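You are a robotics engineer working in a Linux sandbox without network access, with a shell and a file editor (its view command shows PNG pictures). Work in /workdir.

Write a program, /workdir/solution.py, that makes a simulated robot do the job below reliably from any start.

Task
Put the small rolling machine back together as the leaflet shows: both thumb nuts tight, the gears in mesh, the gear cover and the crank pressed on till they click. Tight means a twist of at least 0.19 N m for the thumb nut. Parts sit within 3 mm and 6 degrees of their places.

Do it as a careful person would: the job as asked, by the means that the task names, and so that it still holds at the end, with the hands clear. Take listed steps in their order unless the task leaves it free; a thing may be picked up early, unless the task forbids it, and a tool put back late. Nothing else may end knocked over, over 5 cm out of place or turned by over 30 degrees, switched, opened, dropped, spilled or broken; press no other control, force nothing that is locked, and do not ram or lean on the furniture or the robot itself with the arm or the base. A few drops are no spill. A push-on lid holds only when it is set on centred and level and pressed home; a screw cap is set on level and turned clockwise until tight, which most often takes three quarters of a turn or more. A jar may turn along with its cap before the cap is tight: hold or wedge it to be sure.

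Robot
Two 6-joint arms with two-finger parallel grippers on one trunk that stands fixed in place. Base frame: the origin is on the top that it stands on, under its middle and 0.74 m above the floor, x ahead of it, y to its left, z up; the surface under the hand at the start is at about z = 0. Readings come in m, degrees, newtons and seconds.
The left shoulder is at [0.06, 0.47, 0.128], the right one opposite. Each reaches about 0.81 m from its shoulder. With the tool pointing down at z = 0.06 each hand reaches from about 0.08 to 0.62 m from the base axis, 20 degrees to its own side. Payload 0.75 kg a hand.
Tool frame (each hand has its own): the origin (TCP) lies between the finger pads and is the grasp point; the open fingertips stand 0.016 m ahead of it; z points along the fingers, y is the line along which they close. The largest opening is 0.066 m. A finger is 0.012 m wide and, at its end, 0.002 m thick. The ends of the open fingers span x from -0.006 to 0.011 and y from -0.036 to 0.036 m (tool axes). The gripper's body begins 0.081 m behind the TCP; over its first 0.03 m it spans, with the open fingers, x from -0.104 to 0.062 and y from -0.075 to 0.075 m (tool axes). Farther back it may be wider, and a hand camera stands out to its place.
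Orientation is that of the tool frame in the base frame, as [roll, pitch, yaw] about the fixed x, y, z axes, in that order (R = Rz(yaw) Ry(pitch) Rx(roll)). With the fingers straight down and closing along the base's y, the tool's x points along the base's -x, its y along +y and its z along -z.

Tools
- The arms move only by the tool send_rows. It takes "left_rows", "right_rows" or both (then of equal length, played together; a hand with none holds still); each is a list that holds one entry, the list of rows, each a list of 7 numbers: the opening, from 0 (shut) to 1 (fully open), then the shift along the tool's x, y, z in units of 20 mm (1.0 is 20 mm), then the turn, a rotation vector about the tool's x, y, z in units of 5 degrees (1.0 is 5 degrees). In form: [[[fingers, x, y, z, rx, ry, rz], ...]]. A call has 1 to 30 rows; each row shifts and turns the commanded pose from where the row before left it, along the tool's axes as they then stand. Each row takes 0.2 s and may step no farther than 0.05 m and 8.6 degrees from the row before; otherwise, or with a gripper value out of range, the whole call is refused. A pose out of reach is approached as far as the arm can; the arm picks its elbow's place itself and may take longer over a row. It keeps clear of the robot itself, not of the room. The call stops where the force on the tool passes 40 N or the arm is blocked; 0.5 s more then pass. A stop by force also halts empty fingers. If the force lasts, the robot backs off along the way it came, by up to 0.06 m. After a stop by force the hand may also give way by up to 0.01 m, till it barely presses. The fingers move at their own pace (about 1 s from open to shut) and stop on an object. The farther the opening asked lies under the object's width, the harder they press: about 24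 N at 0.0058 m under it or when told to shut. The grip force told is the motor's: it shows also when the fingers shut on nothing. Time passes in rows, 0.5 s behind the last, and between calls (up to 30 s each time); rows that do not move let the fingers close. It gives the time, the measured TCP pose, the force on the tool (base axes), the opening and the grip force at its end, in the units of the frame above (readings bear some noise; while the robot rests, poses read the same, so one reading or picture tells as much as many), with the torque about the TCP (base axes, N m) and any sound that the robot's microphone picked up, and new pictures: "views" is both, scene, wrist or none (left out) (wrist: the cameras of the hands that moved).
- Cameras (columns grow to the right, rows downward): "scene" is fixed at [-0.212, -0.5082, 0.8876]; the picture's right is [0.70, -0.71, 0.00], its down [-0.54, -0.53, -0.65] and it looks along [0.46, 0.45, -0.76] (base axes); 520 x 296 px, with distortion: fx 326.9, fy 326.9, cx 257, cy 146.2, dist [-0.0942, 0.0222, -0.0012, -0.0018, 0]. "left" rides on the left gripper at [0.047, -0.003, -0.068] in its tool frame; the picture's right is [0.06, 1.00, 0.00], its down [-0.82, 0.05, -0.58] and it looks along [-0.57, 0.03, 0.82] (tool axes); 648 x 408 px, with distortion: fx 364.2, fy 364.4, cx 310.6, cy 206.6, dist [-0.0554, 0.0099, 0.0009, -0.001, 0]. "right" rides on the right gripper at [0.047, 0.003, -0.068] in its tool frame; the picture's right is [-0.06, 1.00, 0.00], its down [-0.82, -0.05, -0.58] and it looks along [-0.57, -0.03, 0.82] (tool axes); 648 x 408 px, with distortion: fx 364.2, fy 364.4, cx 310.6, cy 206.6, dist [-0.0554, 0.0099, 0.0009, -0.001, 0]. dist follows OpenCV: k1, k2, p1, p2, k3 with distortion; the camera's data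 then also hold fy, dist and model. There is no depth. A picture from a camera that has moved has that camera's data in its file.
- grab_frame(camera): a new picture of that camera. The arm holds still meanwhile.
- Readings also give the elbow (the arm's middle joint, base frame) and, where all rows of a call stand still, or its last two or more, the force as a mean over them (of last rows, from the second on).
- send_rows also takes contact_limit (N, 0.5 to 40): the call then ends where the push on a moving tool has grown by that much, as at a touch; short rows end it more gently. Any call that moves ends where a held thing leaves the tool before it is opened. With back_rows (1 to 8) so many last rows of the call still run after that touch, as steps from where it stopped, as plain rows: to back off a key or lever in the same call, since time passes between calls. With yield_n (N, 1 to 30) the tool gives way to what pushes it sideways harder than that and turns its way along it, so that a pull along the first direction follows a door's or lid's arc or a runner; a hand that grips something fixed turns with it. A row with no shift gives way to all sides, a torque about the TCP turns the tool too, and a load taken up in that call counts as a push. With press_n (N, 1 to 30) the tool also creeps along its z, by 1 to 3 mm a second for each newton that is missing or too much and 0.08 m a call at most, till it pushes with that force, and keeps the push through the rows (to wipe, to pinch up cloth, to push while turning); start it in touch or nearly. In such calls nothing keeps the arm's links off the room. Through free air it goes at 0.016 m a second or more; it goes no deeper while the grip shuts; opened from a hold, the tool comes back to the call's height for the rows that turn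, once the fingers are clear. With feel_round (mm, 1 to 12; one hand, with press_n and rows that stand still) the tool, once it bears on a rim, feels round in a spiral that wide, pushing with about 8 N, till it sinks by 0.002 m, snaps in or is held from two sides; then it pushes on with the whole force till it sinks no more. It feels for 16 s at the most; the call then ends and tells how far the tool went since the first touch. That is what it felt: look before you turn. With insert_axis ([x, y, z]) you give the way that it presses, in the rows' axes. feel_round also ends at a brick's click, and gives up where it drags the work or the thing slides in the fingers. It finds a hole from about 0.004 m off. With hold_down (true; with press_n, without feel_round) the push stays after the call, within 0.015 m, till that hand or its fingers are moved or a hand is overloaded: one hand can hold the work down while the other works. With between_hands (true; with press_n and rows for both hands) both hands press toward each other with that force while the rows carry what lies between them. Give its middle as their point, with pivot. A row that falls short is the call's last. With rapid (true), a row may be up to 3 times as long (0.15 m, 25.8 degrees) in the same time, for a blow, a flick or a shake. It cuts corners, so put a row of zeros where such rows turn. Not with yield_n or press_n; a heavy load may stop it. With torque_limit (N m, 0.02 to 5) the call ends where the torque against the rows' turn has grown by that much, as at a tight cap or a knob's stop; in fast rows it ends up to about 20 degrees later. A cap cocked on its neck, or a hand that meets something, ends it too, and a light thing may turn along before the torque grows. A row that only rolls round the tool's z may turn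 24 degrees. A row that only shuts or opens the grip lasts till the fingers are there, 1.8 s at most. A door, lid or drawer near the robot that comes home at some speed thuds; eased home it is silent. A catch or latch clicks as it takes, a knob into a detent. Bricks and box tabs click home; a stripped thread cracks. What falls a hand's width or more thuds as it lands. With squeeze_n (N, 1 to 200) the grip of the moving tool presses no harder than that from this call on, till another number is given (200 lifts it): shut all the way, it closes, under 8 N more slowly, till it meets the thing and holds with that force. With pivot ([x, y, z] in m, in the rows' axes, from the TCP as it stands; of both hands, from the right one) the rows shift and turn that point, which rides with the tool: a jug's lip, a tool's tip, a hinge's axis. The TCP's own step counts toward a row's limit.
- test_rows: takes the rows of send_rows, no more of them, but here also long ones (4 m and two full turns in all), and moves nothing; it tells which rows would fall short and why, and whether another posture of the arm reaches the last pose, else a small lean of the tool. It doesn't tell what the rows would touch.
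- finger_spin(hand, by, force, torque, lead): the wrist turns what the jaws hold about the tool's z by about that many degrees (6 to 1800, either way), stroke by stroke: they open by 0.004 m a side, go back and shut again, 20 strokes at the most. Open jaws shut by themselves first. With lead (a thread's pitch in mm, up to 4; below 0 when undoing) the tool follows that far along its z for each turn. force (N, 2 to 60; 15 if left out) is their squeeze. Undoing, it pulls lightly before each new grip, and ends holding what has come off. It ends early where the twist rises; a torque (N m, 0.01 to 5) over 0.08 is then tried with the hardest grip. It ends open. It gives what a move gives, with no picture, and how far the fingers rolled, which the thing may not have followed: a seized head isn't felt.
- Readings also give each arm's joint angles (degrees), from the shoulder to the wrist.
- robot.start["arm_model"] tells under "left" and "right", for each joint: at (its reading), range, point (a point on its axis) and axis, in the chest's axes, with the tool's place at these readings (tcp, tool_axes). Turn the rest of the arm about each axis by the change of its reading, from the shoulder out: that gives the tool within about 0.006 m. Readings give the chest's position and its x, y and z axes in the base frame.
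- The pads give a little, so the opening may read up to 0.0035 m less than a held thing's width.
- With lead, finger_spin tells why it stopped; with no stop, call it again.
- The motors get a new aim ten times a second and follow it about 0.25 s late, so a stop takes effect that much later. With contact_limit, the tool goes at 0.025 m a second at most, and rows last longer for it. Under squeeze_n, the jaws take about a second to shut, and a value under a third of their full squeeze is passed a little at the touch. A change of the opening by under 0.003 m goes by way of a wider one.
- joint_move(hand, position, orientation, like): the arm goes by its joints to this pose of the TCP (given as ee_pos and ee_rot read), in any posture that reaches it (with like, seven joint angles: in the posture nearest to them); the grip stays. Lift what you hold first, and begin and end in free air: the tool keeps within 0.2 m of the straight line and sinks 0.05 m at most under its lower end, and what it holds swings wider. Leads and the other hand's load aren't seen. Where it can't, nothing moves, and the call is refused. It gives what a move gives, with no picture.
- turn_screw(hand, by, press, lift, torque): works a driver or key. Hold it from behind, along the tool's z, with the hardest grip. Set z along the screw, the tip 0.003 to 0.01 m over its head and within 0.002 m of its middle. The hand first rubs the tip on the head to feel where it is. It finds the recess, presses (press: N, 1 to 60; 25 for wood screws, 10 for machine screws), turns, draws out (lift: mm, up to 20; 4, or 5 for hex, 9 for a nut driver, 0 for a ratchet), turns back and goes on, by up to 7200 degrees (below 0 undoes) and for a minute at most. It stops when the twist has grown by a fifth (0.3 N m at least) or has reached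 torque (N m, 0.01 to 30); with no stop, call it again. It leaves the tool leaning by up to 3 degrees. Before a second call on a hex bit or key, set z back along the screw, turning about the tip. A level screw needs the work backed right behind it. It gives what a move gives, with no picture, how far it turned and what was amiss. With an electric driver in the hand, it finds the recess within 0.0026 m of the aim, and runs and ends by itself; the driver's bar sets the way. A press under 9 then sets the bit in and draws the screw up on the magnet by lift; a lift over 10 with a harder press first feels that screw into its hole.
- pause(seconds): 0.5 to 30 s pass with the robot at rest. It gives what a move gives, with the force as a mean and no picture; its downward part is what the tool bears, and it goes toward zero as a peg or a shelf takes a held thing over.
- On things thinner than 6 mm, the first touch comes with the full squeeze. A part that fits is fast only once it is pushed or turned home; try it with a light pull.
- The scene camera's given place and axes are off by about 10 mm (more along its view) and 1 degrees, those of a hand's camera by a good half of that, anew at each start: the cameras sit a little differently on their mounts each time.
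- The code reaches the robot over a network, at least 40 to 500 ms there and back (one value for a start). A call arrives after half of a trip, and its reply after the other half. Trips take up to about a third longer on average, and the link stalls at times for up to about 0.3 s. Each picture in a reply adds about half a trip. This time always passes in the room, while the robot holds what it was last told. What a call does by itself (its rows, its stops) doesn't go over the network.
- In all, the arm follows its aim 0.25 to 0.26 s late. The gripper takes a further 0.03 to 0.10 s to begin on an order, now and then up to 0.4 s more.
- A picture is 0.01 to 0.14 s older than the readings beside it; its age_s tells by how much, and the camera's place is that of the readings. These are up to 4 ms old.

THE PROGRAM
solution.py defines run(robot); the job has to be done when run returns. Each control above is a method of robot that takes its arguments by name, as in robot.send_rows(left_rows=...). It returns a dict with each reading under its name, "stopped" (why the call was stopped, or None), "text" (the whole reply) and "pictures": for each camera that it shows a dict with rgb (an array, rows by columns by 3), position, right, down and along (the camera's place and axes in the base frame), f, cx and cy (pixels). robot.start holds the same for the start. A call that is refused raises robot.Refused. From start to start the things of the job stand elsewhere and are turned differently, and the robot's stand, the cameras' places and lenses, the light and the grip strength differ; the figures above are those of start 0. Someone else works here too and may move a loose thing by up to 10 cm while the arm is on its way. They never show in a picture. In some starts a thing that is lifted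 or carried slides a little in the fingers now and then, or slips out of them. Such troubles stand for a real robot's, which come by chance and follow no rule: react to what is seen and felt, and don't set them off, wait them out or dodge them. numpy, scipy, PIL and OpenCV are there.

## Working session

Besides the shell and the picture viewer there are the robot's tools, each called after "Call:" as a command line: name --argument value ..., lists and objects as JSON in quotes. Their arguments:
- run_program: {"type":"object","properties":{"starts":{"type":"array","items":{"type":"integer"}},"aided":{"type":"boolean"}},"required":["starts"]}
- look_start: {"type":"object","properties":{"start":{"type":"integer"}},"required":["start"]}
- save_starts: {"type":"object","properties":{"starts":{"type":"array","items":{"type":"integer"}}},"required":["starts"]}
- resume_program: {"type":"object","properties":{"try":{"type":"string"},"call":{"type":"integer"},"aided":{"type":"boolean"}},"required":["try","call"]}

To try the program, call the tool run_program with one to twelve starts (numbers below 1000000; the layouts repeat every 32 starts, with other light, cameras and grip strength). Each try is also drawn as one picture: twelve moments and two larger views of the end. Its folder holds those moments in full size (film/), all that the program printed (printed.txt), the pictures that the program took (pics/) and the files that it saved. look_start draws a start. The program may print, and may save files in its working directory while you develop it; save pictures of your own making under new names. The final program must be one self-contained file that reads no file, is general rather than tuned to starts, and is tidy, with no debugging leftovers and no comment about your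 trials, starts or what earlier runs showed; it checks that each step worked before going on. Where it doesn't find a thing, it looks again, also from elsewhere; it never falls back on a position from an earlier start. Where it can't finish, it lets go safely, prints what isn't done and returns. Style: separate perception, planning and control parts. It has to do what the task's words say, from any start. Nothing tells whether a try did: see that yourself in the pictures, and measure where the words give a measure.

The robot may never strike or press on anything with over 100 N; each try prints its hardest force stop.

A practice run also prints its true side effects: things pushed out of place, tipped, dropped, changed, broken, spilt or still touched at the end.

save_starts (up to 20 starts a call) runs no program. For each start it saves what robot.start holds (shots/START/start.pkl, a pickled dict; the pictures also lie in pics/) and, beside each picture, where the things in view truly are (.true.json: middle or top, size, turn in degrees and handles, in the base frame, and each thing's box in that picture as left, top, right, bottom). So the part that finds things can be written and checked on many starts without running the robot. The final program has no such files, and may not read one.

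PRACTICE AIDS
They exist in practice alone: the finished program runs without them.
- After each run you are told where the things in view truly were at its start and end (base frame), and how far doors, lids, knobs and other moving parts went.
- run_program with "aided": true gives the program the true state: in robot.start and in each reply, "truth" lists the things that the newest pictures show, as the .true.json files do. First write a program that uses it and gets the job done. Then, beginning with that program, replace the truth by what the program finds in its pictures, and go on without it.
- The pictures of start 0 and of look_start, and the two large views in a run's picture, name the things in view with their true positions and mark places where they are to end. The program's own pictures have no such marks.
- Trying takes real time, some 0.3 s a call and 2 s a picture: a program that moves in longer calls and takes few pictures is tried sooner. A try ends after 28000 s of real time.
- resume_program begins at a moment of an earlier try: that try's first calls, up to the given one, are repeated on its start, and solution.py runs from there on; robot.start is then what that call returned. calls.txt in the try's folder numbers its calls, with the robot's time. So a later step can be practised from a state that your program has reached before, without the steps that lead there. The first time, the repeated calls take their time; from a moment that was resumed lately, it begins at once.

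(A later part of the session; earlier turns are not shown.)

```bash
cd /workdir && cat src/k_fetch.py src/h_grasp.py
```

```text
# ---------------------------------------------------------------------------
# Control: fetching parts
# ---------------------------------------------------------------------------

class Fetcher:
    """Brings a part into the hand of an arm that can take it to its goal."""

    RELAY_COST = 1.5

    def __init__(self, crew):
        self.crew, self.bench = crew, crew.bench
        self.source, self.failed = None, {arm: [] for arm in crew.arms}

    def fetch(self, shape, goal, twins_goal):
        """Gives the arm that then holds the part."""
        doubts = 0
        for _ in range(14):
            if not any(part.shape is shape for part in self.bench.parts):
                self.find_again(shape, self.bench.machine.middle)
            parts = [part for part in self.bench.parts if part.shape is shape]
            cost, arm, part, relay = self.choose(parts, goal, twins_goal)
            if cost == np.inf:
                if doubts == 2:
                    raise Trouble("no arm can bring the %s to its place" % shape.name)
                doubts += 1
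                for part in parts:
                    self.sight(self.crew.nearest(part.middle), part)
            elif self.sight(arm, part) and self.take(arm, part, relay or goal):
                if relay is None:
                    return arm
                self.put_down(arm, relay)
        raise Trouble("the %s could not be picked up" % shape.name)

    def choose(self, parts, goal, twins_goal):
        """(cost, arm, part, relay) for the part that suits the goal best, with an eye to where its twin has to go."""
        plans = []
        for part in parts:
            cost, arm, relay = self.plan(part, goal)
            if twins_goal and is_tall(part.shape):
                cost += sum(min(self.plan(twin, twins_goal)[0], 50) for twin in parts if twin is not part)
            plans.append((cost, arm, part, relay))
        return min(plans, key=lambda plan: plan[0])

    def planner(self, arm, part):
        return GripPlanner(self.crew.space(arm, part), part.shape, self.failed[arm])

    def berth_of(self, part):
        """Where a part waits; it has to rise until it is off whatever goes through it."""
        points, lowest = self.bench.machine.skin, part.heights[0]
        through = points[part.distance(points * [1, 1, 0] + part.middle * Z) < 0, 2]
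        return Berth(part.pose, max(through.max(initial=0) + 8 * MM - lowest, 36 * MM if part.shape is TUBE else 30 * MM))

    def plan(self, part, goal):
        """(cost, arm, relay): who takes the part, and where it is laid down for a new grip, if it must be."""
        arms, source = self.crew.arms, self.berth_of(part)
        planners = [self.planner(arm, part) for arm in arms]
        plans = [(planner.plan(source, goal)[0], arm, None) for planner, arm in zip(planners, arms)]
        if min(plan[0] for plan in plans) > self.RELAY_COST + 1.5 + 3 * is_tall(part.shape):
            cost, giver, relay = plan_relay(planners, source, goal, self.bench.table.room(self.bench.things(part)))
            plans.append((cost + self.RELAY_COST, arms[giver], relay))
        say("plans", part.shape.name, ["%.1f" % plan[0] for plan in plans])  #dev
        return min(plans, key=lambda plan: plan[0])

    def sees(self, picture, part, spread):
        """Correct a part's pose by a picture; gives how well it shows the part there."""
        near = self.bench.near(part)
        fit = locate(picture, part.shape, part.pose, spread, near)
        seen = Thing(part.shape, fit.pose)
        if fit.count < 16 or not is_new(seen, [twin for twin in near if twin.shape is part.shape]) \
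                or fit.support < 0.75 and not has_its_tint(picture, seen):
            return 0
        if part.shape in (BUSH, NUT, GEAR) and part.heights[0] < 3 * MM:
            # The size of so small a thing tells less of its distance than the table does.
            sight = seen.middle - picture.pose[:3, 3]
            fit.pose[:3, 3] += 0.65 * (part.middle - seen.middle)[2] * sight / sight[2]
        if fit.support > 0.5:
            part.pose = fit.pose
        return fit.support

    def sight(self, arm, part):
        """Look at a part from near by; if it is not there, search for it and tell so."""
        shape, pictures, stands = part.shape, [], lean_of(part.pose) < 10 * DEG
        target = apply(part.pose, [0, 0, shape.bounds[1, 2] - 5 * MM]) if stands else part.middle
        farther = 0.03 * (shape is PLATE) if stands else 0.7 * shape.size
        arm.set_fingers(FULL_OPENING)
        for distance, bearing, across in ((0.15, 0, 5), (0.2, 1, 9), (0.2, -1, 9)):
            picture = self.crew.look(arm, target, distance + farther, bearing + len(self.failed[arm]), 0.4, self.bench.near(part))
            if picture:
                spread = rest_spread(shape, part.pose, across, 1.5, 1.5 if is_tall(shape) and stands else 0.3, 0.8 * across)
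                if self.sees(picture, part, spread) > 0.5:
                    return True
                pictures.append(picture)
        if pictures:
            say("MISSING", shape.name)  #dev
            self.bench.parts.remove(part)
            self.find_again(shape, part.middle, pictures)
        return not pictures

    def take(self, arm, part, goal):
        """Pick a part up; tells whether the arm then holds it."""
        self.source = self.berth_of(part)
        _, grip = self.planner(arm, part).plan(self.source, goal)
        if grip is None:
            return False
        part.pose = part.pose @ grip.symmetry
        if not self.close_on(arm, part, grip):
            self.failed[arm].append(part.pose @ grip.tool)
            return False
        T = part.pose @ grip.tool
        astray = untwist(inv(arm.tool) @ T) * [1, 0, 1, 0, 1, part.shape is CRANK]
        arm.load, arm.pinch = Thing(part.shape, twist(astray) @ inv(grip.tool)), grip.pinch
        self.bench.parts.remove(part)
        arm.move(pose(p=self.source.rise * way_up(T)) @ arm.tool)
        arm.see_load(arm.picture(), fresh=True)
        return True

    def close_on(self, arm, part, grip):
        """Go to a grip and shut the fingers; tells whether the part is between them."""
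        shape, width, T = part.shape, grip.pinch.width * MM, part.pose @ grip.tool
        above = pose(p=max(clearing(part, T), 0.025) * way_up(T))
        arm.set_fingers(width + SPARE)
        try:
            self.crew.go(arm, arm.joints_for(above @ T))
        except Trouble:
            say("NOTE", short_trace())  #dev
            return False
        if self.sees(arm.picture(), part, rest_spread(shape, part.pose, 1.4, 0.8, 0.3)) < (0.5 if attitude_cost(T) < 0.6 else 0.2):
            return False
        T = part.pose @ grip.tool
        if self.reach(arm, T):
            arm.set_fingers(0)
        say("pick", arm.side, shape.name, "tilt %.0f" % (np.arcsin(T[2, 0]) / DEG), "lean %.0f" % (lean_of(part.pose) / DEG), six(inv(T) @ arm.tool), "open", arm.opening, arm.reply[arm.side + "_grasp_force"], arm.force)  #dev
        if not -3.5 * MM < arm.opening - width < 2.5 * MM:
            arm.set_fingers(width + SPARE)
            arm.move(above @ T)
            arm.aim_known = False
            return False
        return True

    @staticmethod
    def reach(arm, T):
        """Lower the open fingers to a pose; tells whether they got there."""
        near = pose(p=6 * MM * way_up(T)) @ T
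        stopped = arm.move(near)
        arm.settle(near, 2 * MM, 2 * MM, DEG, PAD, 2)
        stopped = stopped or arm.move(T)
        arm.settle(T, 1.1 * MM, 0.9 * MM, 0.8 * DEG, PAD)
        return not stopped and norm(apply(arm.tool, PAD) - apply(T, PAD)) < 3.5 * MM

    def put_down(self, arm, berth):
        """Set the load on a berth, or else on the table wherever that can be done, and enter it as a part that waits."""
        shape, space = arm.load.shape, self.crew.space(arm, hand=hand_on(arm.pinch))
        room = self.bench.table.room(self.bench.things())
        rests = resting(shape)[::-1 if is_tall(shape) and shape is not TUBE else 1]
        others = (other for rest in rests for berths in table_berths(room, shape, rest, lambda T: softness(arm.chain, T))
                  for other in berths)
        for berth in itertools.chain([berth], others):
            for _, place in place_options(space, shape, inv(arm.load.pose), berth)[:1]:
                return self.set_on(arm, place, berth.rise)
        raise Trouble("there is no place for the %s" % shape.name)

    def set_on(self, arm, place, rise):
        self.crew.go(arm, arm.joints_for(shift(z=rise) @ place @ inv(arm.load.pose)))
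        arm.see_load(arm.picture())
        T = place @ inv(arm.load.pose)
        arm.move(shift(z=rise) @ T)
        arm.settle(shift(z=rise) @ T, point=arm.load.pose[:3, 3], up=3 * MM, tries=3)
        arm.move(shift(z=4 * MM) @ T)
        arm.settle(shift(z=4 * MM) @ T, MM, 1.5 * MM, point=arm.load.pose[:3, 3], tries=3)
        arm.move(shift(z=-MM) @ T, pace=0.003, free=False)
        part = settled(arm.let_go(), 10 * DEG)
        self.bench.parts.append(part)
        say("put", arm.side, part.shape.name, "tilt %.0f" % (np.arcsin(T[2, 0]) / DEG), "lean %.0f" % (lean_of(part.pose) / DEG), part.middle / MM)  #dev
        arm.move(shift(z=max(clearing(part, arm.tool), 0.025)) @ arm.tool)

    def find_again(self, shape, near, pictures=()):
        """Look for a part that has been moved or dropped, and enter it."""
        self.bench.parts.append(self.crew.look_for(shape, near, self.bench.things(), pictures))
        say("FOUND", shape.name, self.bench.parts[-1].middle / MM, "lean %.0f" % (lean_of(self.bench.parts[-1].pose) / DEG))  #dev


# ---------------------------------------------------------------------------
# Planning: grips that suit both where a part waits and where it goes
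# ---------------------------------------------------------------------------

PAD = np.array([1.0, 0.0, 9.0]) * MM
TIP_ENDS, TIP_ROOM = (np.array([[back, 0, 16], [9.5, 0, 16]]) * MM for back in (-2, -5))
TILTS = np.array([0] + [sign * tilt for tilt in (9, 18, 24, 30, 36, 42, 48, 54, *range(60, 180, 6)) for sign in (1, -1)]) * DEG
STEEPEST, SPARE, RELEASE = 61 * DEG, 12 * MM, 9 * MM


@dataclass
class Grip:
    pinch: Pinch
    tool: np.ndarray         # in the part's frame
    symmetry: np.ndarray     # the turn of the waiting part's frame that this is meant for


def tool_on(pinch, turn, tilt, pad):
    return pose(rot(turn * DEG), pinch.middle * MM * Z) @ tool_frame((0, 0, 0), 0, tilt) @ shift(-pad * MM, 0, -PAD[2])


def raised(tool, up, least, ends=TIP_ENDS):
    """A tool moved up as far as it takes for its fingertips to be at a height."""
    return pose(p=up * max(0, least - (apply(tool, ends) @ up).min())) @ tool


def over_ground(tool, thing):
    """A grip on a thing, moved up so that the fingertips clear what the thing rests on."""
    ground = thing.heights[0] * (thing.heights[0] > 16 * MM and thing.shape is not PLATE)
    return raised(tool, thing.pose[2, :3], ground + MM - thing.pose[2, 3])


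def hand_on(pinch):
    """The room that a hand takes as it holds a part and lets go of it."""
    return hand_shape(pinch.width, RELEASE / MM)


def clearing(thing, tool):
    """How far a tool rises from a thing until it is clear of it."""
    return thing.heights[1] - apply(tool, TIP_ROOM)[:, 2].min() + 14 * MM


def way_up(tool):
    """The steepest way along which the fingers slide off what they hold."""
    return unit(Z - tool[2, 1] * tool[:3, 1])


def attitude_cost(tool):
    """A cost for a tool that does not point straight down, or does not close level."""
    tilt, slope = np.pi - lean_of(tool), np.pi / 2 - arc(abs(tool[2, 1]))
    return tilt + 3 * slope if tilt < STEEPEST and slope < 35 * DEG else np.inf


def column_cost(space, T, rise, wanted):
    """The cost of moving the tool up and down over a pose."""
    joints = [space.chain.joints_for(pose(p=h * way_up(T)) @ T) for h in (0, rise / 2, rise)]
    if any(q is None for q in joints) or np.abs(joints[0] - joints[-1]).max() > 70 * DEG:
        return np.inf
    least = np.inf
    for q in joints:
        least = min(least, space.gap(q, table=False))
        if least < 0.5 * MM:
            return np.inf
    return max(map(strain, joints)) + 3 * max(0, 1 - least / wanted) ** 2


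def softness(chain, T):
    """A cost for fine work far out, where the arm gives way."""
    return (norm((T[:3, 3] - chain.shoulder)[:2]) / 0.52) ** 6


def place_options(space, shape, tool, goal):
    """(cost, pose) of a gripped part at its goal, in all its like-looking turns, the best first."""
    options = []
    for fall in goal.falls:
        for T in (shift(z=fall) @ goal.pose @ spin for spin in shape.spins):
            if attitude_cost(T @ tool) < np.inf and abs((T @ tool)[2, 1]) < 0.2:
                rise = max(goal.rise - fall, clearing(Thing(shape, T), T @ tool))
                options.append((column_cost(space, T @ tool, rise, 6 * MM) + fall / 0.02, T))
        if any(cost < 3 for cost, _ in options):
            break
    return sorted((option for option in options if option[0] < np.inf), key=lambda option: option[0])


def passes(shape, pinch, tool, up):
    """Whether the hand gets down to a grip without meeting other portions of the part."""
    skin = apply(inv(tool), np.vstack([shape.skin - h * up for h in (0, 0.01, 0.025)]))
    return hand_shape(pinch.width + 4).distance(skin).min() > -0.5 * MM


class GripPlanner:
    """Finds the grips with which one arm can carry one part from berth to berth, unlike the tool poses that failed."""

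    def __init__(self, space, shape, failed=()):
        self.shape, self.chain, self.failed, self.known = shape, space.chain, failed, {}
        self.spaces = {pinch: space.with_hand(hand_on(pinch)) for pinch in PINCHES[shape]}
        self.tools = [(pinch, tilt, tool_on(pinch, turn, tilt, pad)) for pinch in PINCHES[shape]
                      for turn in pinch.turns for tilt in TILTS for pad in pinch.pads]

    def drafts(self, source, goal):
        """(cost of the attitudes, pinch, tool, symmetries at the source) of the grips worth a closer look."""
        shape = self.shape
        for pinch, tilt, tool in self.tools:
            end = min((goal.pose @ spin for spin in shape.spins[::len(shape.spins) // 2 or 1]),
                      key=lambda T: attitude_cost(T @ tool))
            if attitude_cost(end @ tool) == np.inf or abs((end @ tool)[2, 1]) > 0.2:
                continue
            starts = [(attitude_cost(source.pose @ turn @ tool), turn) for turn in shape.symmetries]
            least = min(cost for cost, _ in starts)
            if least < np.inf:
                tool = raised(tool, Z, pinch.tips * MM, TIP_ROOM) if lean_of(end) < 10 * DEG else tool
                blind = 8 * min(-tilt, 0.6) ** 2 * (tilt < 0 and (is_tall(shape) or shape is PLATE))
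                yield (least + attitude_cost(end @ tool) + blind + 0.5 * PINCHES[shape].index(pinch), pinch,
                       over_ground(tool, Thing(shape, end)), [(cost - least, turn) for cost, turn in starts if cost < least + 0.7])

    def dislike(self, T):
        return sum(3 * np.exp(-norm(untwist(inv(other) @ T) / sigmas(30, 30, 30, 25, 25, 25)) ** 2) for other in self.failed)

    def cost_at(self, goal, pinch, tool):
        key = goal, pinch, tool.round(4).tobytes()
            self.known[key] = min([cost for cost, _ in place_options(self.spaces[pinch], self.shape, tool, goal)] + [np.inf])

    def plan(self, source, goal, most=np.inf):
        """(cost, grip) of the best grip; the cost is endless if there is none for less than the most."""
        best, least = None, most
        reach = softness(self.chain, goal.pose) + 0.45 * softness(self.chain, source.pose)
        for fixed, pinch, draft, starts in sorted(self.drafts(source, goal), key=lambda draft: draft[0]):
            if reach + fixed > least:
                break
            options = []
            for extra, turn in starts:
                part = Thing(self.shape, source.pose @ turn)
                tool = over_ground(draft, part)
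                rise = max(source.rise, clearing(part, part.pose @ tool))
                extra += self.dislike(part.pose @ tool) + column_cost(self.spaces[pinch], part.pose @ tool, rise, 10 * MM)
                options.append((extra, tool, turn))
            cost, tool, turn = min(options, key=lambda option: option[0])
            if reach + fixed + cost < least and passes(self.shape, pinch, tool, (source.pose @ turn)[2, :3]):
                cost += reach + fixed + self.cost_at(goal, pinch, tool)
                if cost < least:
                    best, least = Grip(pinch, tool, turn), cost
        return (least, best) if best else (np.inf, None)


def table_berths(room, shape, rest, farness):
    """Berths on free table in which a part rests like this, at up to six places, the least far first."""
    spots = sheet_of(np.arange(0.11, 0.45, 0.02), np.arange(-0.26, 0.45, 0.02)).reshape(-1, 3)
    yaws = np.arange(0, 2 * np.pi if lean_of(rest) > DEG else shape.period or DEG, 30 * DEG)
    turned_rests = [upright((0, 0, 0), yaw) @ rest for yaw in yaws]
    gaps = np.array([room(spots[:, None] + apply(T, shape.skin[::2])).min(1) for T in turned_rests]).T
    costs = np.array([farness(pose(p=spot)) for spot in spots]) + 2 * np.maximum(0, 1 - gaps.max(1) / 0.04) ** 2
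    for _ in range(6):
        k = costs.argmin()
        yield [Berth(pose(p=spots[k]) @ T) for T, gap in zip(turned_rests, gaps[k]) if gap > 10 * MM]
        costs[norm(spots - spots[k]) < 0.05] = np.inf


def plan_relay(planners, source, goal, room):
    """(cost, index of the planner, berth) for laying a part where, and as, it can be gripped better.

    A berth from which no grip leads to the goal will do if the part lies nearer to upright in it.
    """
    shape, best = planners[0].shape, (np.inf, 0, None)
    angle, fallen, _ = nearest_rest(Thing(shape, source.pose))
    takers = sorted(planners, key=lambda planner: softness(planner.chain, goal.pose))

    def farness(T):
        return softness(takers[0].chain, T) + min(softness(planner.chain, T) + softness(planner.chain, source.pose)
                                                  for planner in planners)

    for index, rest in enumerate(resting(shape)[:max(fallen + 1, 2)]):
        wobble = {LONG_ROLLER: 6, SHORT_ROLLER: 6, WIPER: 5, TUBE: 1}.get(shape, 0) if index == 0 else 0.5
        if not any(planners[0].drafts(source, Berth(rest))):
            continue
        for tried, berths in enumerate(table_berths(room, shape, rest, farness)):
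            if best[0] < wobble + 2.5 + 0.6 * tried + np.pi * (fallen > 0):
                break
            for berth in berths:
                onward = min(best[0] - wobble, 20 + 5 * index + farness(berth.pose) if index < fallen or angle > 5 * DEG else np.inf)
                for taker in takers:
                    onward = min(onward, taker.plan(berth, goal, onward)[0])
                for k, giver in enumerate(planners):
                    if wobble + onward < best[0]:
                        cost = wobble + onward + giver.plan(source, berth, best[0] - wobble - onward)[0]
                        best = (cost, k, berth) if cost < best[0] else best
    return best


def plan_inspection(space, preview, machine, spread, point, hover):
    """Lookouts from which the camera sees the machine past the load, each with its height over the hover."""
    home, options, given = space.chain.joints_for(hover), [], []
    if home is None:
        raise Trouble("the machine is out of reach")
    offsets = [np.zeros(3)] + [r * np.array([np.cos(a), np.sin(a), 0])
                               for r in (0.03, 0.05, 0.08, 0.12, 0.17) for a in (np.arange(8) * np.pi / 4)]
    for rise, offset in itertools.product((0, 0.025, 0.055), offsets):
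        T = pose(p=machine.pose[:3, :3] @ offset + rise * Z) @ hover
        q = space.chain.joints_for(T)
        if q is not None and np.abs(q - home).max() < 50 * DEG:
            doubt, count = doubt_left(preview(q), machine, spread, point, [Thing(space.load.shape, T @ space.load.pose)])
            cost = doubt / (0.25 * MM) + 3 * max(0, 1 - count / 90) + (norm(offset) + rise) / 0.08 + strain(q)
            options.append((cost + 2 * (space.load.shape is WIPER and abs(offset[1]) < 0.02), T, rise))
    for cost, T, rise in sorted(options, key=lambda option: option[0]):
        if any(norm(T[:3, 3] - other) < 0.05 for other in given):
            continue
        joints = [space.chain.joints_for(blend(T, shift(z=rise) @ hover, t)) for t in np.arange(7) / 6]
        if all(q is not None and space.gap(q) > wanted * MM for q, wanted in zip(joints, (6, 2, 1, 0, 0, -0.5, -0.5))):
            say("inspection", (T - hover)[:3, 3] / MM @ machine.pose[:3, :3], "cost %.2f" % cost)  #dev
            given.append(T[:3, 3])
            yield T, rise
    yield hover, 0.0


def plan_stroke(space, nut):
    """(cost, grips) for the longest clockwise turn of a nut; the grips are in the nut's frame."""
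    best = np.inf, None
    turns = np.arange(0, -360, -15)
    for tilt in TILTS[np.abs(TILTS) < 50 * DEG]:
        fixed = 3 * abs(tilt) + softness(space.chain, nut)
        if best[0] < fixed + 1:
            break
        grips = [raised(tool_on(PINCHES[NUT][0], turn * Z, tilt, 0), Z, 9.5 * MM, TIP_ROOM) for turn in turns]
        joints = [space.chain.joints_for(nut @ grip) for grip in grips]
        free = [q is not None and np.all(np.minimum(q - Chain.LOW, Chain.HIGH - q) > 2 * DEG)
                and space.gap(q) > 2.5 * MM for q in joints]
        for first in np.flatnonzero(free):
            run = [first]
            while len(run) < 23 and free[(run[-1] + 1) % 24] \
                    and np.abs(joints[(run[-1] + 1) % 24] - joints[run[-1]]).max() < 45 * DEG:
                run.append((run[-1] + 1) % 24)
            cost = fixed + 20 / max(len(run) - 1, 0.01)
            if len(run) > 4 and cost < best[0] and column_cost(space, nut @ grips[first], 0.035, 6 * MM) < np.inf:
                best = cost, [grips[k] for k in run]
    return best


def plan_nudge(space, machine, side):
    """(cost, poses) on which shut fingertips reach in beside a wiper that leans outward and push it upright."""
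    best = np.inf, None
    for yaw, tilt, height in itertools.product((90, -90, 75, -75, 105, -105), (35, -35, 45, -45, 60, -60, 75, -75), (80, 62)):
        face = np.sign(yaw * tilt)
        T = tool_frame((0, 0, 0), yaw * DEG, tilt * DEG) @ shift(-(8.7 if tilt > 0 else -1.2) * MM, 0, -16 * MM)
        poses = [machine @ pose(p=np.array([side * (SLOT_X + x), face * y, height]) * MM) @ T
                 for x, y in ((12, 55), (12, 6), (4.3, 6))]
        joints = [space.chain.joints_for(T) for T in poses]
        if all(q is not None and space.gap(q) > gap * MM for q, gap in zip(joints, (10, 1, -4))):
            cost = max(map(strain, joints)) + softness(space.chain, machine) + (abs(tilt) + abs(abs(yaw) - 90) * 3 - height) / 90
            best = min(best, (cost, poses), key=lambda option: option[0])
    return best
```

```bash
cd /workdir && cat src/g_plan.py; cat x/drop.py x/e10.py; cat tools/sm.py
```

```text
# ---------------------------------------------------------------------------
# Planning: free room, routes and views
# ---------------------------------------------------------------------------

DOWN = np.diag([-1.0, 1.0, -1.0])


def tool_frame(p, yaw, tilt=0.0):
    """A tool with level closing line; a tilt above 0 makes its camera look down more steeply."""
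    return pose(rot(yaw * Z) @ DOWN @ rot(tilt * Y), p)


class Space:
    """The room that is free for an arm with a given hand and load."""

    FAR = 0.025

    def __init__(self, chain, points, wall, floor, hand, load):
        self.chain, self.hand, self.load = chain, hand, load
        self.points, self.wall, self.floor = points, wall, floor
        self.tree = cKDTree(points)

    def with_hand(self, hand):
        """The same room for a bare hand of another shape."""
        space = copy.copy(self)
        space.hand, space.load = hand, None
        return space

    def body_gap(self, q):
        """The robot keeps its hand off its own body by the joints' readings, not by where the hand truly is."""
        T, gap = self.chain.forward(q), np.inf
        for body, foot in ((MAST, 0 * Z), (TURRET, self.chain.shoulder * [1, 1, 0])):
            if norm((T[:3, 3] - foot)[:2]) < 0.21 + body.bounds[1, 1]:
                gap = min(gap, self.hand.distance(apply(inv(T), body.skin + foot)).min(),
                          body.distance(apply(T, self.hand.corners) - foot).min())
        return gap

    def hand_gap(self, T):
        """The least distance of the hand and its load from the things."""
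        gap = self.FAR
        for shape, place in [(self.hand, T)] + ([(self.load.shape, T @ self.load.pose)] if self.load else []):
            low, high = shape.bounds + [[-self.FAR], [self.FAR]]
            offsets = self.points - apply(place, (low + high) / 2)
            local = offsets[np.einsum("nk,nk->n", offsets, offsets) < norm(high - low) ** 2 / 4] @ place[:3, :3]
            local = local[np.all(np.abs(local) < (high - low) / 2, 1)] + (low + high) / 2
            if len(local):
                gap = min(gap, shape.distance(local).min())
        return gap

    def line_gap(self, a, b):
        """The least distance of a line from the things."""
        return self.tree.query(np.linspace(a, b, int(norm(b - a) / 0.015) + 2), distance_upper_bound=0.08)[0].min()

    def gap(self, q, table=True):
        """The least distance of arm, hand and load from things, wall and table."""
        T, axes, joints = self.chain.links(q + self.chain.slack(q))
        corners = apply(T, self.hand.corners)
        body = corners[self.hand.corners[:, 2] < -0.015]
        if self.load:
            corners = np.vstack([corners, apply(T @ self.load.pose, self.load.shape.corners)])
        shoulder, _, elbow, wrist = joints[:4]
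        crook = shoulder + rot(-0.195 * axes[1]) @ (elbow - shoulder)
        gaps = [self.hand_gap(T), (corners if table else body)[:, 2].min() - self.floor,
                self.body_gap(q) - 5 * MM, self.wall - corners[:, 1].max(),
                self.wall - max(crook[1] + 0.005 + 0.045 * abs(axes[1, 1]), wrist[1] + 0.03)]
        for a, b, radius in ((shoulder, crook, 0.035), (crook, elbow, 0.035), (elbow, wrist, 0.035)):
            gaps.append(self.line_gap(a, b) - radius)
        return min(gaps)

    def sweep_is_free(self, a, b, margin, ends):
        """Whether a move by the joints keeps the margin; near the route's ends less will do."""
        n = int(travel(a, b) / 0.02) + 2
        for i in np.argsort(np.arange(1, n + 1) * 0.618 % 1):
            q = a + (b - a) * (i + 1) / n
            wanted = min([margin] + [gap - MM + 6 * margin * travel(q, end) for end, gap in ends])
            if self.gap(q) < wanted:
                return False
        return True

    def ways_out(self, q):
        """(cost, waypoints) of moves that lift the hand out from among the things."""
        T = self.chain.true_pose(q)
        inward = unit((self.chain.shoulder - T[:3, 3]) * [1, 1, 0])
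        first = self.chain.joints_for(shift(z=0.03) @ T)
        ways = [(0.0, [q])]
        for rise, back in itertools.product((0.03, 0.08, 0.14, 0.22), (0.0, 0.06, -0.06)):
            top = self.chain.joints_for(pose(p=rise * Z + back * inward) @ T)
            if top is not None and np.abs(top - q).max() < 80 * DEG:
                ways.append((rise + abs(back), [q, top] if first is None or rise < 0.05 else [q, first, top]))
        return ways

    def route(self, start, goal, margin):
        """Joint waypoints from start to goal: straight if that is free, else over or round the things."""
        ends = [(start, self.gap(start)), (goal, self.gap(goal))]
        known = {}

        def free(*path):
            for a, b in zip(path, path[1:]):
                key = (a.tobytes(), b.tobytes())
                if key not in known:
                    known[key] = self.sweep_is_free(a, b, margin, ends)
                if not known[key]:
                    return False
            return True

        outs, homes = self.ways_out(start), self.ways_out(goal)
        for (_, out), (_, home) in sorted(itertools.product(outs, homes), key=lambda p: p[0][0] + p[1][0])[:60]:
            if free(*out) and free(*home) and free(out[-1], home[-1]):
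                return (out + home[::-1])[1:]
        trees = [[way for _, way in ways if free(*way)] for ways in (outs, homes)]
        rng = np.random.default_rng(0)
        for n in range(900):
            grown, other = trees[n % 2], trees[1 - n % 2]
            q = grown[rng.integers(len(grown))][-1] + rng.normal(size=6) * rng.choice([3, 8, 20]) * DEG
            q = np.clip(q + rng.uniform(0, 0.4) * (other[0][0] - q), Chain.LOW, Chain.HIGH)
            way, back = (min(tree, key=lambda way: travel(way[-1], q)) for tree in (grown, other))
            if free(way[-1], q):
                grown.append(way + [q])
                if free(q, back[-1]):
                    path = (way + [q] + back[::-1])[::-1 if n % 2 else 1]
                    for i in range(len(path) - 2, 0, -1):
                        if free(path[i - 1], path[i + 1]):
                            del path[i]
                    return path[1:]
        return None


def travel(a, b):
    """About how far the hand's outermost points go between two sets of joints."""
    return np.abs(b - a) @ [0.45, 0.45, 0.4, 0.22, 0.22, 0.12]


def arm_points(chain, q):
    """An arm that stands still, as an obstacle for the other one."""
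    T, _, (shoulder, _, elbow, wrist, *_) = chain.links(q + chain.slack(q))
    things = [Thing(ARM_HAND, T)]
    for a, b in ((shoulder, elbow), (elbow, wrist)):
        along = unit(b - a)
        across = unit(np.cross(along, [0.1, 0.2, 1.3]))
        things.append(Thing(ARM_LINK, pose(np.c_[across, np.cross(along, across), along], a)))
    return np.vstack([thing.skin for thing in things])


def strain(q):
    """A cost that grows as joints near their limits and the wrist twists."""
    room = np.minimum(q - Chain.LOW, Chain.HIGH - q)
    return np.sum(np.maximum(0, 1 - room / (12 * DEG)) ** 2) + 0.15 * q[3] ** 2 + 0.05 * q[5] ** 2


def view_joints(chain, mount, target, distance, bearing, slant, roll):
    """Joints that show a target a little above the picture's middle, clear of the fingers.

    The camera stands at a slant off the vertical, on a bearing counted from that of the shoulder.
    """
    bearing += yaw_to(chain.shoulder - target)
    towards = -np.array([np.sin(slant) * np.cos(bearing), np.sin(slant) * np.sin(bearing), np.cos(slant)])
    eye = target - distance * towards
    right = unit(np.cross(rot((yaw_to(eye - chain.shoulder) + roll) * Z)[:, 0], towards))
    R = np.c_[right, np.cross(towards, right), towards] @ rot(-14 * DEG * X)
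    return chain.joints_for(pose(R, eye) @ inv(mount))


def plan_view(space, screens, mount, target, distance, bearing, slant):
    """Joints for a view of a target past the screens, as near to the wished one as may be; None if there are none."""
    changes = itertools.product((0, 0.03, 0.06, 0.1, 0.16), (0, 0.4, -0.4, 1.2, -1.2, np.pi), (0, -0.25, 0.25, 0.5),
                                (0, 0.6, -0.6, 1.2, -1.2, 2, -2, 3))
    best, least = None, np.inf
    for cost, (farther, aside, lower, roll) in sorted((np.abs(c) @ [8, 0.7, 2, 0.2], c) for c in changes):
        if cost > least:
            break
        q = view_joints(space.chain, mount, target, distance + farther, bearing + aside, slant + lower, roll)
        if q is None or cost + strain(q) > least or space.gap(q) < 18 * MM:
            continue
        eye = (space.chain.true_pose(q) @ mount)[:3, 3]
        if not any(thing.hides(target + 0.01 * np.array([X, Y, -X, -Y]), eye).any() for thing in screens):
            best, least = q, cost + strain(q)
    return best


class Coverage:
    """Chooses views that show what has not been looked at, the likeliest places first."""

    def __init__(self, cells, weights, arms):
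        self.cells, self.weights = cells, weights / weights.sum()
        self.views = []
        targets = sheet_of(np.arange(-0.04, 0.62, 0.11), np.arange(-0.44, 0.6, 0.11)).reshape(-1, 3)
        angles = (0, 0, 0), (0, 0.55, 0), (np.pi, 0.4, 0), (1.6, 0.45, 0), (-1.6, 0.45, 0), (0, 0.1, 1.5), (0, 0.1, -1.5)
        for arm, target, view in itertools.product(arms, targets, angles):
            q = view_joints(arm.chain, arm.mount, target, 0.35 + 0.06 * view[1], *view)
            if q is not None and strain(q) < 1:
                self.views.append((arm, q, self.shown(arm.preview(q))))

    def shown(self, picture):
        return picture.shows(self.cells) & (norm(self.cells - picture.pose[:3, 3]) < 0.45)

    def add(self, picture, things):
        shown = self.shown(picture)
        for thing in things:
            shown[shown] &= ~thing.hides(self.cells[shown], picture.pose[:3, 3])
        self.weights[shown] *= 0.2

    def next_view(self, active):
        """(gain, arm, joints) of the best view that is left, which is then spent."""
        gains = [self.weights[shown].sum() * (1 if arm is active else 0.5) / (1 + travel(arm.q, q))
                 for arm, q, shown in self.views]
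        arm, q, shown = self.views.pop(np.argmax(gains))
        return self.weights[shown].sum(), arm, q
# forced slips while a part is carried
import zlib
def forced(robot,steps,count,salt):
    rng=np.random.default_rng(zlib.crc32(repr((robot.start['left_joint angles'],robot.start['right_joint angles'],salt)).encode()))
    return {int(k):rng.uniform(.1,.9) for k in rng.choice(steps,count,replace=False)}
DROPS={};JOB=[None]
_go=Crew.go
def go(s,arm,q):
    if arm.load and JOB[0].done in DROPS:
        f=DROPS.pop(JOB[0].done)
        if s.active is s.other(arm): s.park(s.active)
        s.active=arm;space=s.space(arm);route=space.route(arm.q,q,14*MM) or space.route(arm.q,q,5*MM)
        path=np.array([arm.q]+list(route));d=np.r_[0,np.cumsum([travel(a,b) for a,b in zip(path,path[1:])])]
        at=lambda t: np.array([np.interp(t*d[-1],d,path[:,j]) for j in range(6)])
        arm.follow([at(t) for t in np.linspace(0,f,8)[1:]]);load=arm.load;arm.load=None
        arm.grip=(arm.opening+6*MM)/FULL_OPENING;arm.follow([at(t) for t in np.linspace(f,min(f+.08,1),3)[1:]])
        arm.set_fingers(0);part=Thing(load.shape,arm.tool@load.pose);say('FORCED','%.2f'%f,part.middle/MM);arm.aim_known=False
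        raise Dropped(part)
    return _go(s,arm,q)
Crew.go=go
class Enough(BaseException): pass
_do=Job.do
def do(s,step):
    if s.done>=STOP: raise Enough()
    return _do(s,step)
Job.do=do
def run(robot):
    if RESUME:
        job,n,truth=load(RESUME,Tap(robot));TAP[0].n=n
        for a in job.crew.arms: a.read(robot.start)
    else: job=Job(Tap(robot))
    JOB[0]=job;DROPS.update(forced(robot,*PLAN));say('PLAN',DROPS)
    try:
        job.assemble() if RESUME else job.run()
        say('RESULT done')
    except Enough: say('RESULT enough')
    except Exception:
        say('RESULT failed at',job.done,short_trace());keep(job,'failed')
    try: job.stand_clear()
    except Exception: say('CLEAR',short_trace())
    finish()
RESUME=None
PLAN=(range(7),2,1);STOP=7
def run(robot):
    if RESUME:
        job,n,truth=load(RESUME,Tap(robot));TAP[0].n=n
        for a in job.crew.arms: a.read(robot.start)
    else: job=Job(Tap(robot))
    try:
        job.assemble() if RESUME else job.run()
        say('RESULT done')
    except Exception:
        say('RESULT failed at',job.done,short_trace());keep(job,'failed')
    try: job.stand_clear()
    except Exception: say('CLEAR',short_trace())
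    finish()
RESUME=None
# compact summary of runs: sm.py 034
import re,sys,glob
def note(w):
    t=' '.join(w[2:]);m=re.search(r"\('(.*?)'\) @ (\w+):\d+ < (\w+)",t)
    return ('SB ' if w[2]=='setback' else '')+m[1][:42]+' '+m[2]+'<'+m[3] if m else w[2]
for d in sorted(glob.glob('/workdir/runs/%s*'%sys.argv[1])):
    out=[];pe={};st=0
    for l in open(d+'/log.txt'):
        w=l.split()
        if len(w)<2: continue
        def flush():
            global st
            if pe: out.append('p'+','.join('%s:%d'%kv for kv in pe.items() if kv[1]>1)) if max(pe.values())>1 else None;pe.clear()
            if st: out.append('s%d'%st);st=0
        if w[1]=='STATE' and w[2]=='step': flush();out.append('|'+w[3])
        elif w[1]=='PECK': pe[w[2]]=pe.get(w[2],0)+1
        elif w[1]=='stroke' and w[2]!='plans': st+=1
        elif w[1]=='pick': flush();out.append(w[2][0].upper()+('' if w[w.index('tilt')+1] in('0','-0') else w[w.index('tilt')+1]))
        elif w[1]=='put': out.append('put'+w[w.index('lean')+1])
        elif w[1]=='EXAMINED': out.append('ex'+re.findall(r'\d\.\d\d',l)[0])
        elif w[1] in('FORCED','MISSING','DROPPED','FOUND','CLEAR','NOTE'): flush();out.append(w[1]+'@'+w[0] if w[1]!='NOTE' else '<'+note(w)+'>@'+w[0])
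        elif w[1]=='CHECK':
            n=[float(x) for x in re.findall(r'-?\d+\.\d*',l)]
            if n[0]<.6 or abs(n[3])>1.5: flush();out.append('chk(%.2f,%.1f)'%(n[0],n[3]))
        elif w[1]=='#' and ('stopped' in l or 'leant' in l or 'thud' in l or 'reach' in l) and 'torque grew' not in l: flush();out.append('#'+('thud' if 'thud' in l else 'leant' if 'leant' in l else 'reach' if 'reach' in l else 'stop')+'@'+w[0])
        elif w[1]=='RESULT': flush();out.append('=> '+' '.join(w[2:])[:200])
        elif w[1]=='END': out.append(' '.join([w[0]]+w[2:]))
    out=[o for i,o in enumerate(out) if not(i and o[:5]=='#reac' and out[i-1][:5]=='#reac')]
    o2=[]
    for o in out:
        k=o.rsplit('@',1)[0]
        if o2 and o2[-1][0]==k and '@' in o: o2[-1][2]+=1
        else: o2.append([k,o,1])
    out=[o+('x%d'%n if n>1 else '') for k,o,n in o2]
    print(d.split('/')[-1],' '.join(out))
```

```bash
cd /workdir && cat src/d_vision.py
```

```text
# ---------------------------------------------------------------------------
# Perception: fitting a shape to a picture
# ---------------------------------------------------------------------------

LINEAR = ((np.arange(256) / 255) ** 2.2).astype(np.float32)


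def sample(image, pixels):
    pixels = np.ascontiguousarray(pixels, np.float32)
    return cv2.remap(image, pixels, None, cv2.INTER_LINEAR, borderMode=cv2.BORDER_REPLICATE)


def edge_channels(gx, gy, weight):
    """Edge directions from colour gradients: two channels regardless of sign, two with it."""
    def total(image):
        return image[..., 0] + image[..., 1] + image[..., 2]
    xx, yy = total(gx * gx), total(gy * gy)
    plain, signed = weight / (xx + yy + 20.0 ** 2), weight / np.sqrt(3 * (xx + yy + 40.0 ** 2))
    return np.dstack([(xx - yy) * plain, 2 * total(gx * gy) * plain, total(gx) * signed, total(gy) * signed])


def balanced(light):
    """A picture with the exposure and the colour cast taken out, by the table that fills much of it."""
    colours = light[::4, ::4].reshape(-1, 3) + 1e-3
    level = max(np.percentile(colours[:, 1], 65), 0.01)
    casts, cast = np.log(colours[:, ::2] / colours[:, 1:2]) - TABLE_TINT, np.zeros(2)
    for _ in range(2):
        table = np.all(np.abs(casts - cast) < 0.35, 1) & (colours[:, 1] > 0.3 * level)
        cast = np.median(casts[table], 0) if table.mean() > 0.15 else cast
    return light * np.float32(0.25 / level * np.exp([-cast[0], 0, -cast[1]]))


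class Picture:
    """A picture in linear light with its lens, and where the camera stood."""

    def __init__(self, data):
        self.rgb = np.asarray(data["rgb"], np.uint8)
        self.light = balanced(cv2.GaussianBlur(LINEAR[self.rgb], (0, 0), 0.6))
        self.size = np.array(self.rgb.shape[1::-1])
        self.focal = np.array([data["f"], data.get("fy", data["f"])])
        self.centre = np.array([data["cx"], data["cy"]])
        self.lens = np.array(data.get("dist", np.zeros(5)), float)
        u, _, v = np.linalg.svd(np.c_[data["right"], data["down"], data["along"]])
        self.pose = pose(u @ v, data["position"])
        self.free = np.zeros(self.rgb.shape[:2], np.float32)
        self.free[3:-3, 3:-3] = 1
        self.joints = None

    def project(self, points):
        """Pixels of points in the camera's frame."""
        depth = np.maximum(points[..., 2], 0.004)
        x, y = points[..., 0] / depth, points[..., 1] / depth
        r = np.minimum(x * x + y * y, 2)
        k1, k2, p1, p2, k3 = self.lens
        bent = np.stack([x * k + 2 * p1 * x * y + p2 * (r + 2 * x * x),
                         y * k + 2 * p2 * x * y + p1 * (r + 2 * y * y)], -1)
        return bent * self.focal + self.centre

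    def pixels(self, points):
        """Pixels of points in the base frame."""
        return self.project(apply(inv(self.pose), points))

    def shows(self, points):
        local = apply(inv(self.pose), np.atleast_2d(points))
        return (sample(self.free, self.project(local)[None])[0] > 0.99) & (local[:, 2] > 0.5 * norm(local))

    def mask_fingers(self, mount, opening):
        outline = np.array([[30, 70, -36], [30, 14, -36], [15.9, 17.4, -20], [8.9, 2.1, 15.5], [8.7, 0, 16],
                            [-1.2, 0, 16], [-25.5, 6.7, -50.3]]) * MM + opening / 2 * Y
        covered = np.zeros(self.free.shape, np.uint8)
        for side in (1, -1):
            pixels = self.project(apply(inv(mount), outline * [1, side, 1]))
            border = self.centre[0] + side * 2000
            polygon = np.vstack([pixels, [[pixels[-1, 0], 900], [border, 900], [border, pixels[0, 1]]]])
            cv2.fillPoly(covered, [np.clip(polygon, -3000, 3000).astype(np.int32)], 1)
        self.free[cv2.dilate(covered, np.ones((7, 7), np.uint8)) > 0] = 0

    def uncover(self, points):
        """Take the fingers' mask off round points that lie in front of the fingers."""
        hull = cv2.convexHull(np.rint(self.pixels(points)).astype(np.int32))
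        inside = cv2.fillConvexPoly(np.zeros(self.free.shape, np.uint8), hull, 1)
        self.free[3:-3, 3:-3] = np.maximum(self.free, cv2.dilate(inside, np.ones((15, 15), np.uint8)))[3:-3, 3:-3]

    @cached_property
    def colours(self):
        """Where the picture shows bare wood, blue and black."""
        red, green, blue = cv2.split(cv2.GaussianBlur(self.light, (0, 0), 1.0) + 1e-3)
        red, blue = np.log(red / green), np.log(blue / green)
        masks = {"wood": (blue > -1.7) & (blue < -0.4) & (red > -0.25) & (red < 0.5) & (green > 0.03),
                 "blue": (blue > 0.45) & (blue - red > 1.0), "black": (green < 0.07) & (blue > -0.7) & (blue < 0.45)}
        return {name: mask & (self.free > 0) for name, mask in masks.items()}

    def look_up(self, mask, points):
        """For a sheet of points: 1 where they fall on a mask, and 1 where they are in view."""
        local = apply(inv(self.pose), points).astype(np.float32)
        pixels, ahead = self.project(local), local[..., 2] > 0.5 * norm(local)
        return sample(np.float32(mask), pixels) * ahead, sample(self.free, pixels) * ahead

    @lru_cache(6)
    def edge_map(self, blur):
        if blur:
            return cv2.GaussianBlur(self.edge_map(0), (0, 0), blur) * np.float32(np.hypot(1, blur / 1.5))
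        tone = np.sqrt(self.light) * 255
        return edge_channels(cv2.Sobel(tone, -1, 1, 0) / 4, cv2.Sobel(tone, -1, 0, 1) / 4, self.free)

    def find_edges(self, pixels, normals, signs, reach):
        """How far along its normal each pixel is from the likeliest edge, and that edge's strength."""
        half = np.ceil(reach.max()) + 2
        steps = np.arange(-half - 1, half + 1.1, 0.5)
        along = normals[:, ::-1] * [1, -1]
        line = pixels[:, None] + steps[None, :, None] * normals[:, None]
        light = sum(sample(self.light, line + k * along[:, None]) for k in (-1, 0, 1)) / 3
        tone = np.sqrt(light) * 255
        change, steps = tone[:, 4:] - tone[:, :-4], steps[2:-2]
        strength = norm(change) * (change.sum(2) * signs[:, None] >= 0)
        peaks = np.zeros_like(strength)
        peaks[:, 1:-1] = strength[:, 1:-1] * (strength[:, 1:-1] >= np.maximum(strength[:, :-2], strength[:, 2:]))
        liking = np.minimum(peaks, 50 + 0.1 * peaks) * np.exp(-(steps / reach[:, None]) ** 2)
        liking *= np.abs(steps) <= reach[:, None] + 0.25
        rows, best = np.arange(len(pixels)), liking.argmax(1)
        slope = norm(light[:, 4:] - light[:, :-4])
        near = np.clip(best[:, None] + np.arange(-2, 3), 1, len(steps) - 2)
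        top = near[rows, slope[rows[:, None], near].argmax(1)]
        a, b, c = slope[rows, top - 1], slope[rows, top], slope[rows, top + 1]
        offset = steps[top] + 0.5 * np.clip(0.5 * (a - c) / np.minimum(a - 2 * b + c, -1e-9), -1, 1)
        return offset, peaks[rows, best] * (liking[rows, best] > 0)


@dataclass
class Fit:
    pose: np.ndarray        # of the thing, in the base frame
    information: np.ndarray  # what the edges tell of a twist in the thing's frame
    spread: np.ndarray      # root of the twist's covariance afterwards
    support: float          # share of the edge points in view that lie on an edge
    count: int              # edge points in view
    evidence: float = 0.0   # length of outline that lies on an edge, less the length that does not


def spread_about(pivot, *values):
    """Root of a twist's covariance: so many mm along, and degrees about, axes through a pivot."""
    T = pivot if np.ndim(pivot) == 2 else pose(p=pivot)
    R, p = T[:3, :3], T[:3, 3]
    return np.block([[R, np.cross(p, R.T).T], [np.zeros((3, 3)), R]]) * sigmas(*values)


def visible_edges(picture, shape, T, others):
    eye = picture.pose[:3, 3]
    own_eye = apply(inv(T), eye)
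    points, tangents, signs = shape.edges(own_eye)
    seen = ~shape.hides(points, own_eye, -0.35 * MM)
    for other in others:
        seen &= ~other.hides(apply(T, points), eye)
    return points[seen], tangents[seen], signs[seen]


def linearise(picture, T, points, tangents):
    """Pixels, edge normals, and how a twist of the thing moves each pixel along its normal."""
    to_camera = inv(picture.pose) @ T
    pixels = picture.project(apply(to_camera, points))
    moves = np.stack([picture.project(apply(to_camera, points + 1e-5 * e)) - pixels for e in (X, Y, Z)], 1) / 1e-5
    along = unit(np.einsum("nk,nkc->nc", tangents, moves))
    normals = along[:, ::-1] * [-1, 1]
    slopes = np.einsum("nkc,nc->nk", moves, normals)
    return pixels, normals, np.hstack([slopes, np.cross(points, slopes)])


def search(picture, shape, T, spread, others):
    """The best pose within the spread, by annealing a cloud of poses on the edge map."""
    rng = np.random.default_rng(0)
    points, tangents, signs = visible_edges(picture, shape, T, others)
    near = norm((picture.pixels(apply(T, points)) - picture.centre) / picture.size) < 0.8
    chosen = rng.permutation(np.flatnonzero(near))[:220]
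    if len(chosen) < 8:
        return np.zeros(spread.shape[1])
    points, tangents, signs = points[chosen], tangents[chosen], signs[chosen]
    _, normals, J = linearise(picture, T, points, tangents)
    J = J @ spread
    wobble = np.sqrt(np.mean((J * J).sum(1)))
    if wobble < 0.7:
        return np.zeros(spread.shape[1])
    nx, ny = normals.T
    plain = signs == 0
    wanted = np.c_[(nx * nx - ny * ny) * plain, 2 * nx * ny * plain, nx * signs, ny * signs].astype(np.float32)
    to_camera = inv(picture.pose) @ T

    def scores(cloud, blur):
        twists = cloud @ spread.T
        R = (to_camera[:3, :3] @ Rotation.from_rotvec(twists[:, 3:]).as_matrix()).astype(np.float32)
        moved = points.astype(np.float32) @ R.transpose(0, 2, 1)
        moved += apply(to_camera, twists[:, :3])[:, None].astype(np.float32)
        found = np.einsum("snc,nc->sn", sample(picture.edge_map(blur), picture.project(moved)), wanted)
        return np.minimum(found, 0.9).mean(1) - 0.003 * (cloud * cloud).sum(1)

    blurs = [b for b in (8, 4, 2) if b < wobble / 2] + [1, 1]
    cloud = rng.normal(size=(3000 if wobble > 4 else 800, spread.shape[1])) * 1.2
    cloud[0] = 0
    for blur in blurs:
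        root = np.linalg.cholesky(np.linalg.inv(np.eye(J.shape[1]) + J.T @ J / len(J) / (0.6 * blur) ** 2))
        for keep in (40, 15):
            elite = cloud[np.argsort(-scores(cloud, blur))[:keep]]
            cloud = np.vstack([elite, np.repeat(elite, 400 // keep, 0)])
            cloud[keep:] += rng.normal(size=cloud[keep:].shape) @ root.T * rng.uniform(0.2, 1, (len(cloud) - keep, 1))
    return cloud[np.argmax(scores(cloud, 1))]


def locate(picture, shape, guess, spread, others=()):
    """Fit a shape to a picture, from a guess of its pose and the spread of that guess."""
    k = spread.shape[1]
    z = search(picture, shape, guess, spread, others)
    for reach in (3.0, 2.0, 1.5, 1.5):
        T = guess @ twist(spread @ z)
        points, tangents, signs = visible_edges(picture, shape, T, others)
        seen = picture.shows(apply(T, points)) if len(points) else np.zeros(0, bool)
        if seen.sum() < 8:
            return Fit(guess, np.zeros((6, 6)), spread, 0.0, int(seen.sum()))
        pixels, normals, J = linearise(picture, T, points[seen], tangents[seen])
        offset, strength = picture.find_edges(pixels, normals, signs[seen], np.full(len(pixels), reach))
        share = np.clip(cKDTree(pixels).query(pixels, 2)[0][:, 1] / 1.5, 0.05, 1)
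        trust = share * strength ** 2 / (strength ** 2 + 14.0 ** 2) / 0.45 ** 2
        A, step = J @ spread, np.zeros(k)
        for _ in range(5):
            miss = offset - A @ step
            weight = trust / (1 + (miss / (0.35 * reach)) ** 2) ** 2
            H = A.T @ (A * weight[:, None]) + np.eye(k)
            step = np.linalg.solve(H, A.T @ (weight * offset) - z)
        z = z + step
    hits = (np.abs(miss) < 0.9) * np.minimum(strength / 16, 1)
    after = spread @ np.linalg.cholesky(np.linalg.inv(H))
    return Fit(guess @ twist(spread @ z), J.T @ (J * weight[:, None]), after, share @ hits / share.sum(), len(pixels),
               share @ (1.5 * hits - 0.5))


def track(picture, shape, guess, tight, wide, others=()):
    """Fit a shape that has most likely stayed where it was, but may have moved."""
    best = locate(picture, shape, guess, tight, others)
    for _ in range(3):
        moved = locate(picture, shape, best.pose, wide, others)
        if moved.evidence < best.evidence + 0.08 * abs(best.evidence) + 3:
            break
        best = moved
    return best


def doubt_left(picture, thing, spread, point, others):
    """How far sideways a point of a thing would still be in doubt after a fit, and from how many edge points."""
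    points, tangents, _ = visible_edges(picture, thing.shape, thing.pose, others)
    seen = picture.shows(apply(thing.pose, points)) if len(points) else []
    if np.sum(seen) >= 8:
        A = linearise(picture, thing.pose, points[seen], tangents[seen])[2] @ spread / 1.5
        spread = spread @ np.linalg.cholesky(np.linalg.inv(A.T @ A + np.eye(A.shape[1])))
    return np.linalg.norm((spread[:3].T + np.cross(spread[3:].T, point))[:, :2]), np.sum(seen)


# ---------------------------------------------------------------------------
# Perception: calibrating a hand's camera and its arm
# ---------------------------------------------------------------------------

def fit_mount(shots, mount):
    """How the camera sits on the hand, from (picture, opening) pairs that show the fingers."""
    tool = inv(mount)
    spread = spread_about(mount, 5, 5, 7, 0.5, 0.5, 0.5)
    support = []
    for picture, opening in shots:
        picture.pose = np.eye(4)
        fit = locate(picture, finger_shape(opening), tool, spread)
        support.append(fit.support)
        if fit.support > 0.7:
            tool, spread = fit.pose, fit.spread
    if max(support) <= 0.7:
        raise Trouble("the hand's camera does not show its fingers")
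    return inv(tool)


class Calibration:
    """Joint offsets, sag and camera mount of an arm, from views of one thing on the table."""

    PRIOR = np.r_[np.array([1.5, 0.35, 0.35, 3, 3, 4, 0.2, 0.2, 0.3]) * DEG,
                  sigmas(0.5, 0.15, 0.4, 0.1, 0.3, 0.2), sigmas(30, 30, 0.3, 0.02, 0.02, 10)]
    SCATTER = np.diag(sigmas(0.25, 0.25, 0.25, 0.06, 0.06, 0.06) ** 2)

    def __init__(self, chain, mount, landmark):
        self.chain, self.first_mount, self.first_landmark = chain, mount, landmark
        self.x = np.r_[chain.offsets, chain.sag, np.zeros(12)]
        self.root = np.diag(self.PRIOR)
        self.views, self.misses = [], []

    @property
    def agreeing(self):
        """How many views the calibration explains."""
        return np.sum(np.less(self.misses, 60))

    def mount(self, x=None):
        return twist((self.x if x is None else x)[9:15]) @ self.first_mount

    def landmark(self, x=None):
        return self.first_landmark @ twist((self.x if x is None else x)[15:])

    def seen_from(self, q, x):
        return inv(self.chain.forward(q + self.chain.slack(q, x[:6], x[6:9])) @ self.mount(x)) @ self.landmark(x)

    def miss(self, q, seen, x):
        D = inv(seen) @ self.seen_from(q, x)
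        return np.r_[D[:3, 3], rotvec(D[:3, :3])]

    def slopes(self, q, seen):
        here = self.miss(q, seen, self.x)
        return np.array([self.miss(q, seen, self.x + e) - here for e in 1e-6 * np.eye(len(self.x))]).T / 1e-6

    def spread(self, q):
        """How far off the landmark may appear from these joints."""
        A = self.slopes(q, self.seen_from(q, self.x)) @ self.root
        return np.linalg.cholesky(2 * A @ A.T + 9 * self.SCATTER)

    def take_in(self, picture, shape):
        """Learn from a picture of the landmark; tells whether it shows the landmark well."""
        guess, q = self.landmark(), picture.joints
        spreads = [spread_about(inv(guess) @ picture.pose, 10, 10, 8, 2.5, 2.5, 4)] + [self.spread(q)] * bool(self.views)
        # A wide search can settle on the outline with the lean still wrong, so a second one turns about the top face.
        leaning = spread_about(shape.points[0] * Z, 1.5, 1.5, 4, 3, 3, 1)
        fit = max((track(picture, shape, locate(picture, shape, guess, spread).pose, leaning, leaning)
                   for spread in spreads), key=lambda fit: fit.evidence)
        if fit.support > 0.75:
            self.add(q, inv(picture.pose) @ fit.pose, fit.information)
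        return fit.support > 0.75

    def add(self, q, seen, information):
        covariance = np.linalg.inv(information + np.eye(6)) + self.SCATTER
        self.views.append((q, seen, np.linalg.inv(np.linalg.cholesky(covariance))))
        for _ in range(4):
            H, b, self.misses = np.diag(self.PRIOR ** -2), self.x / self.PRIOR ** 2, []
            for joints, found, whiten in self.views:
                r, A = whiten @ self.miss(joints, found, self.x), whiten @ self.slopes(joints, found)
                self.misses.append(r @ r)
                weight = 1 / (1 + r @ r / 30) if len(self.views) > 3 else 1
                H, b = H + weight * A.T @ A, b + weight * A.T @ r
            self.x = self.x - np.linalg.solve(H, b)
        self.root = np.linalg.cholesky(np.linalg.inv(H))
        self.chain.offsets, self.chain.sag = self.x[:6], self.x[6:9]
```

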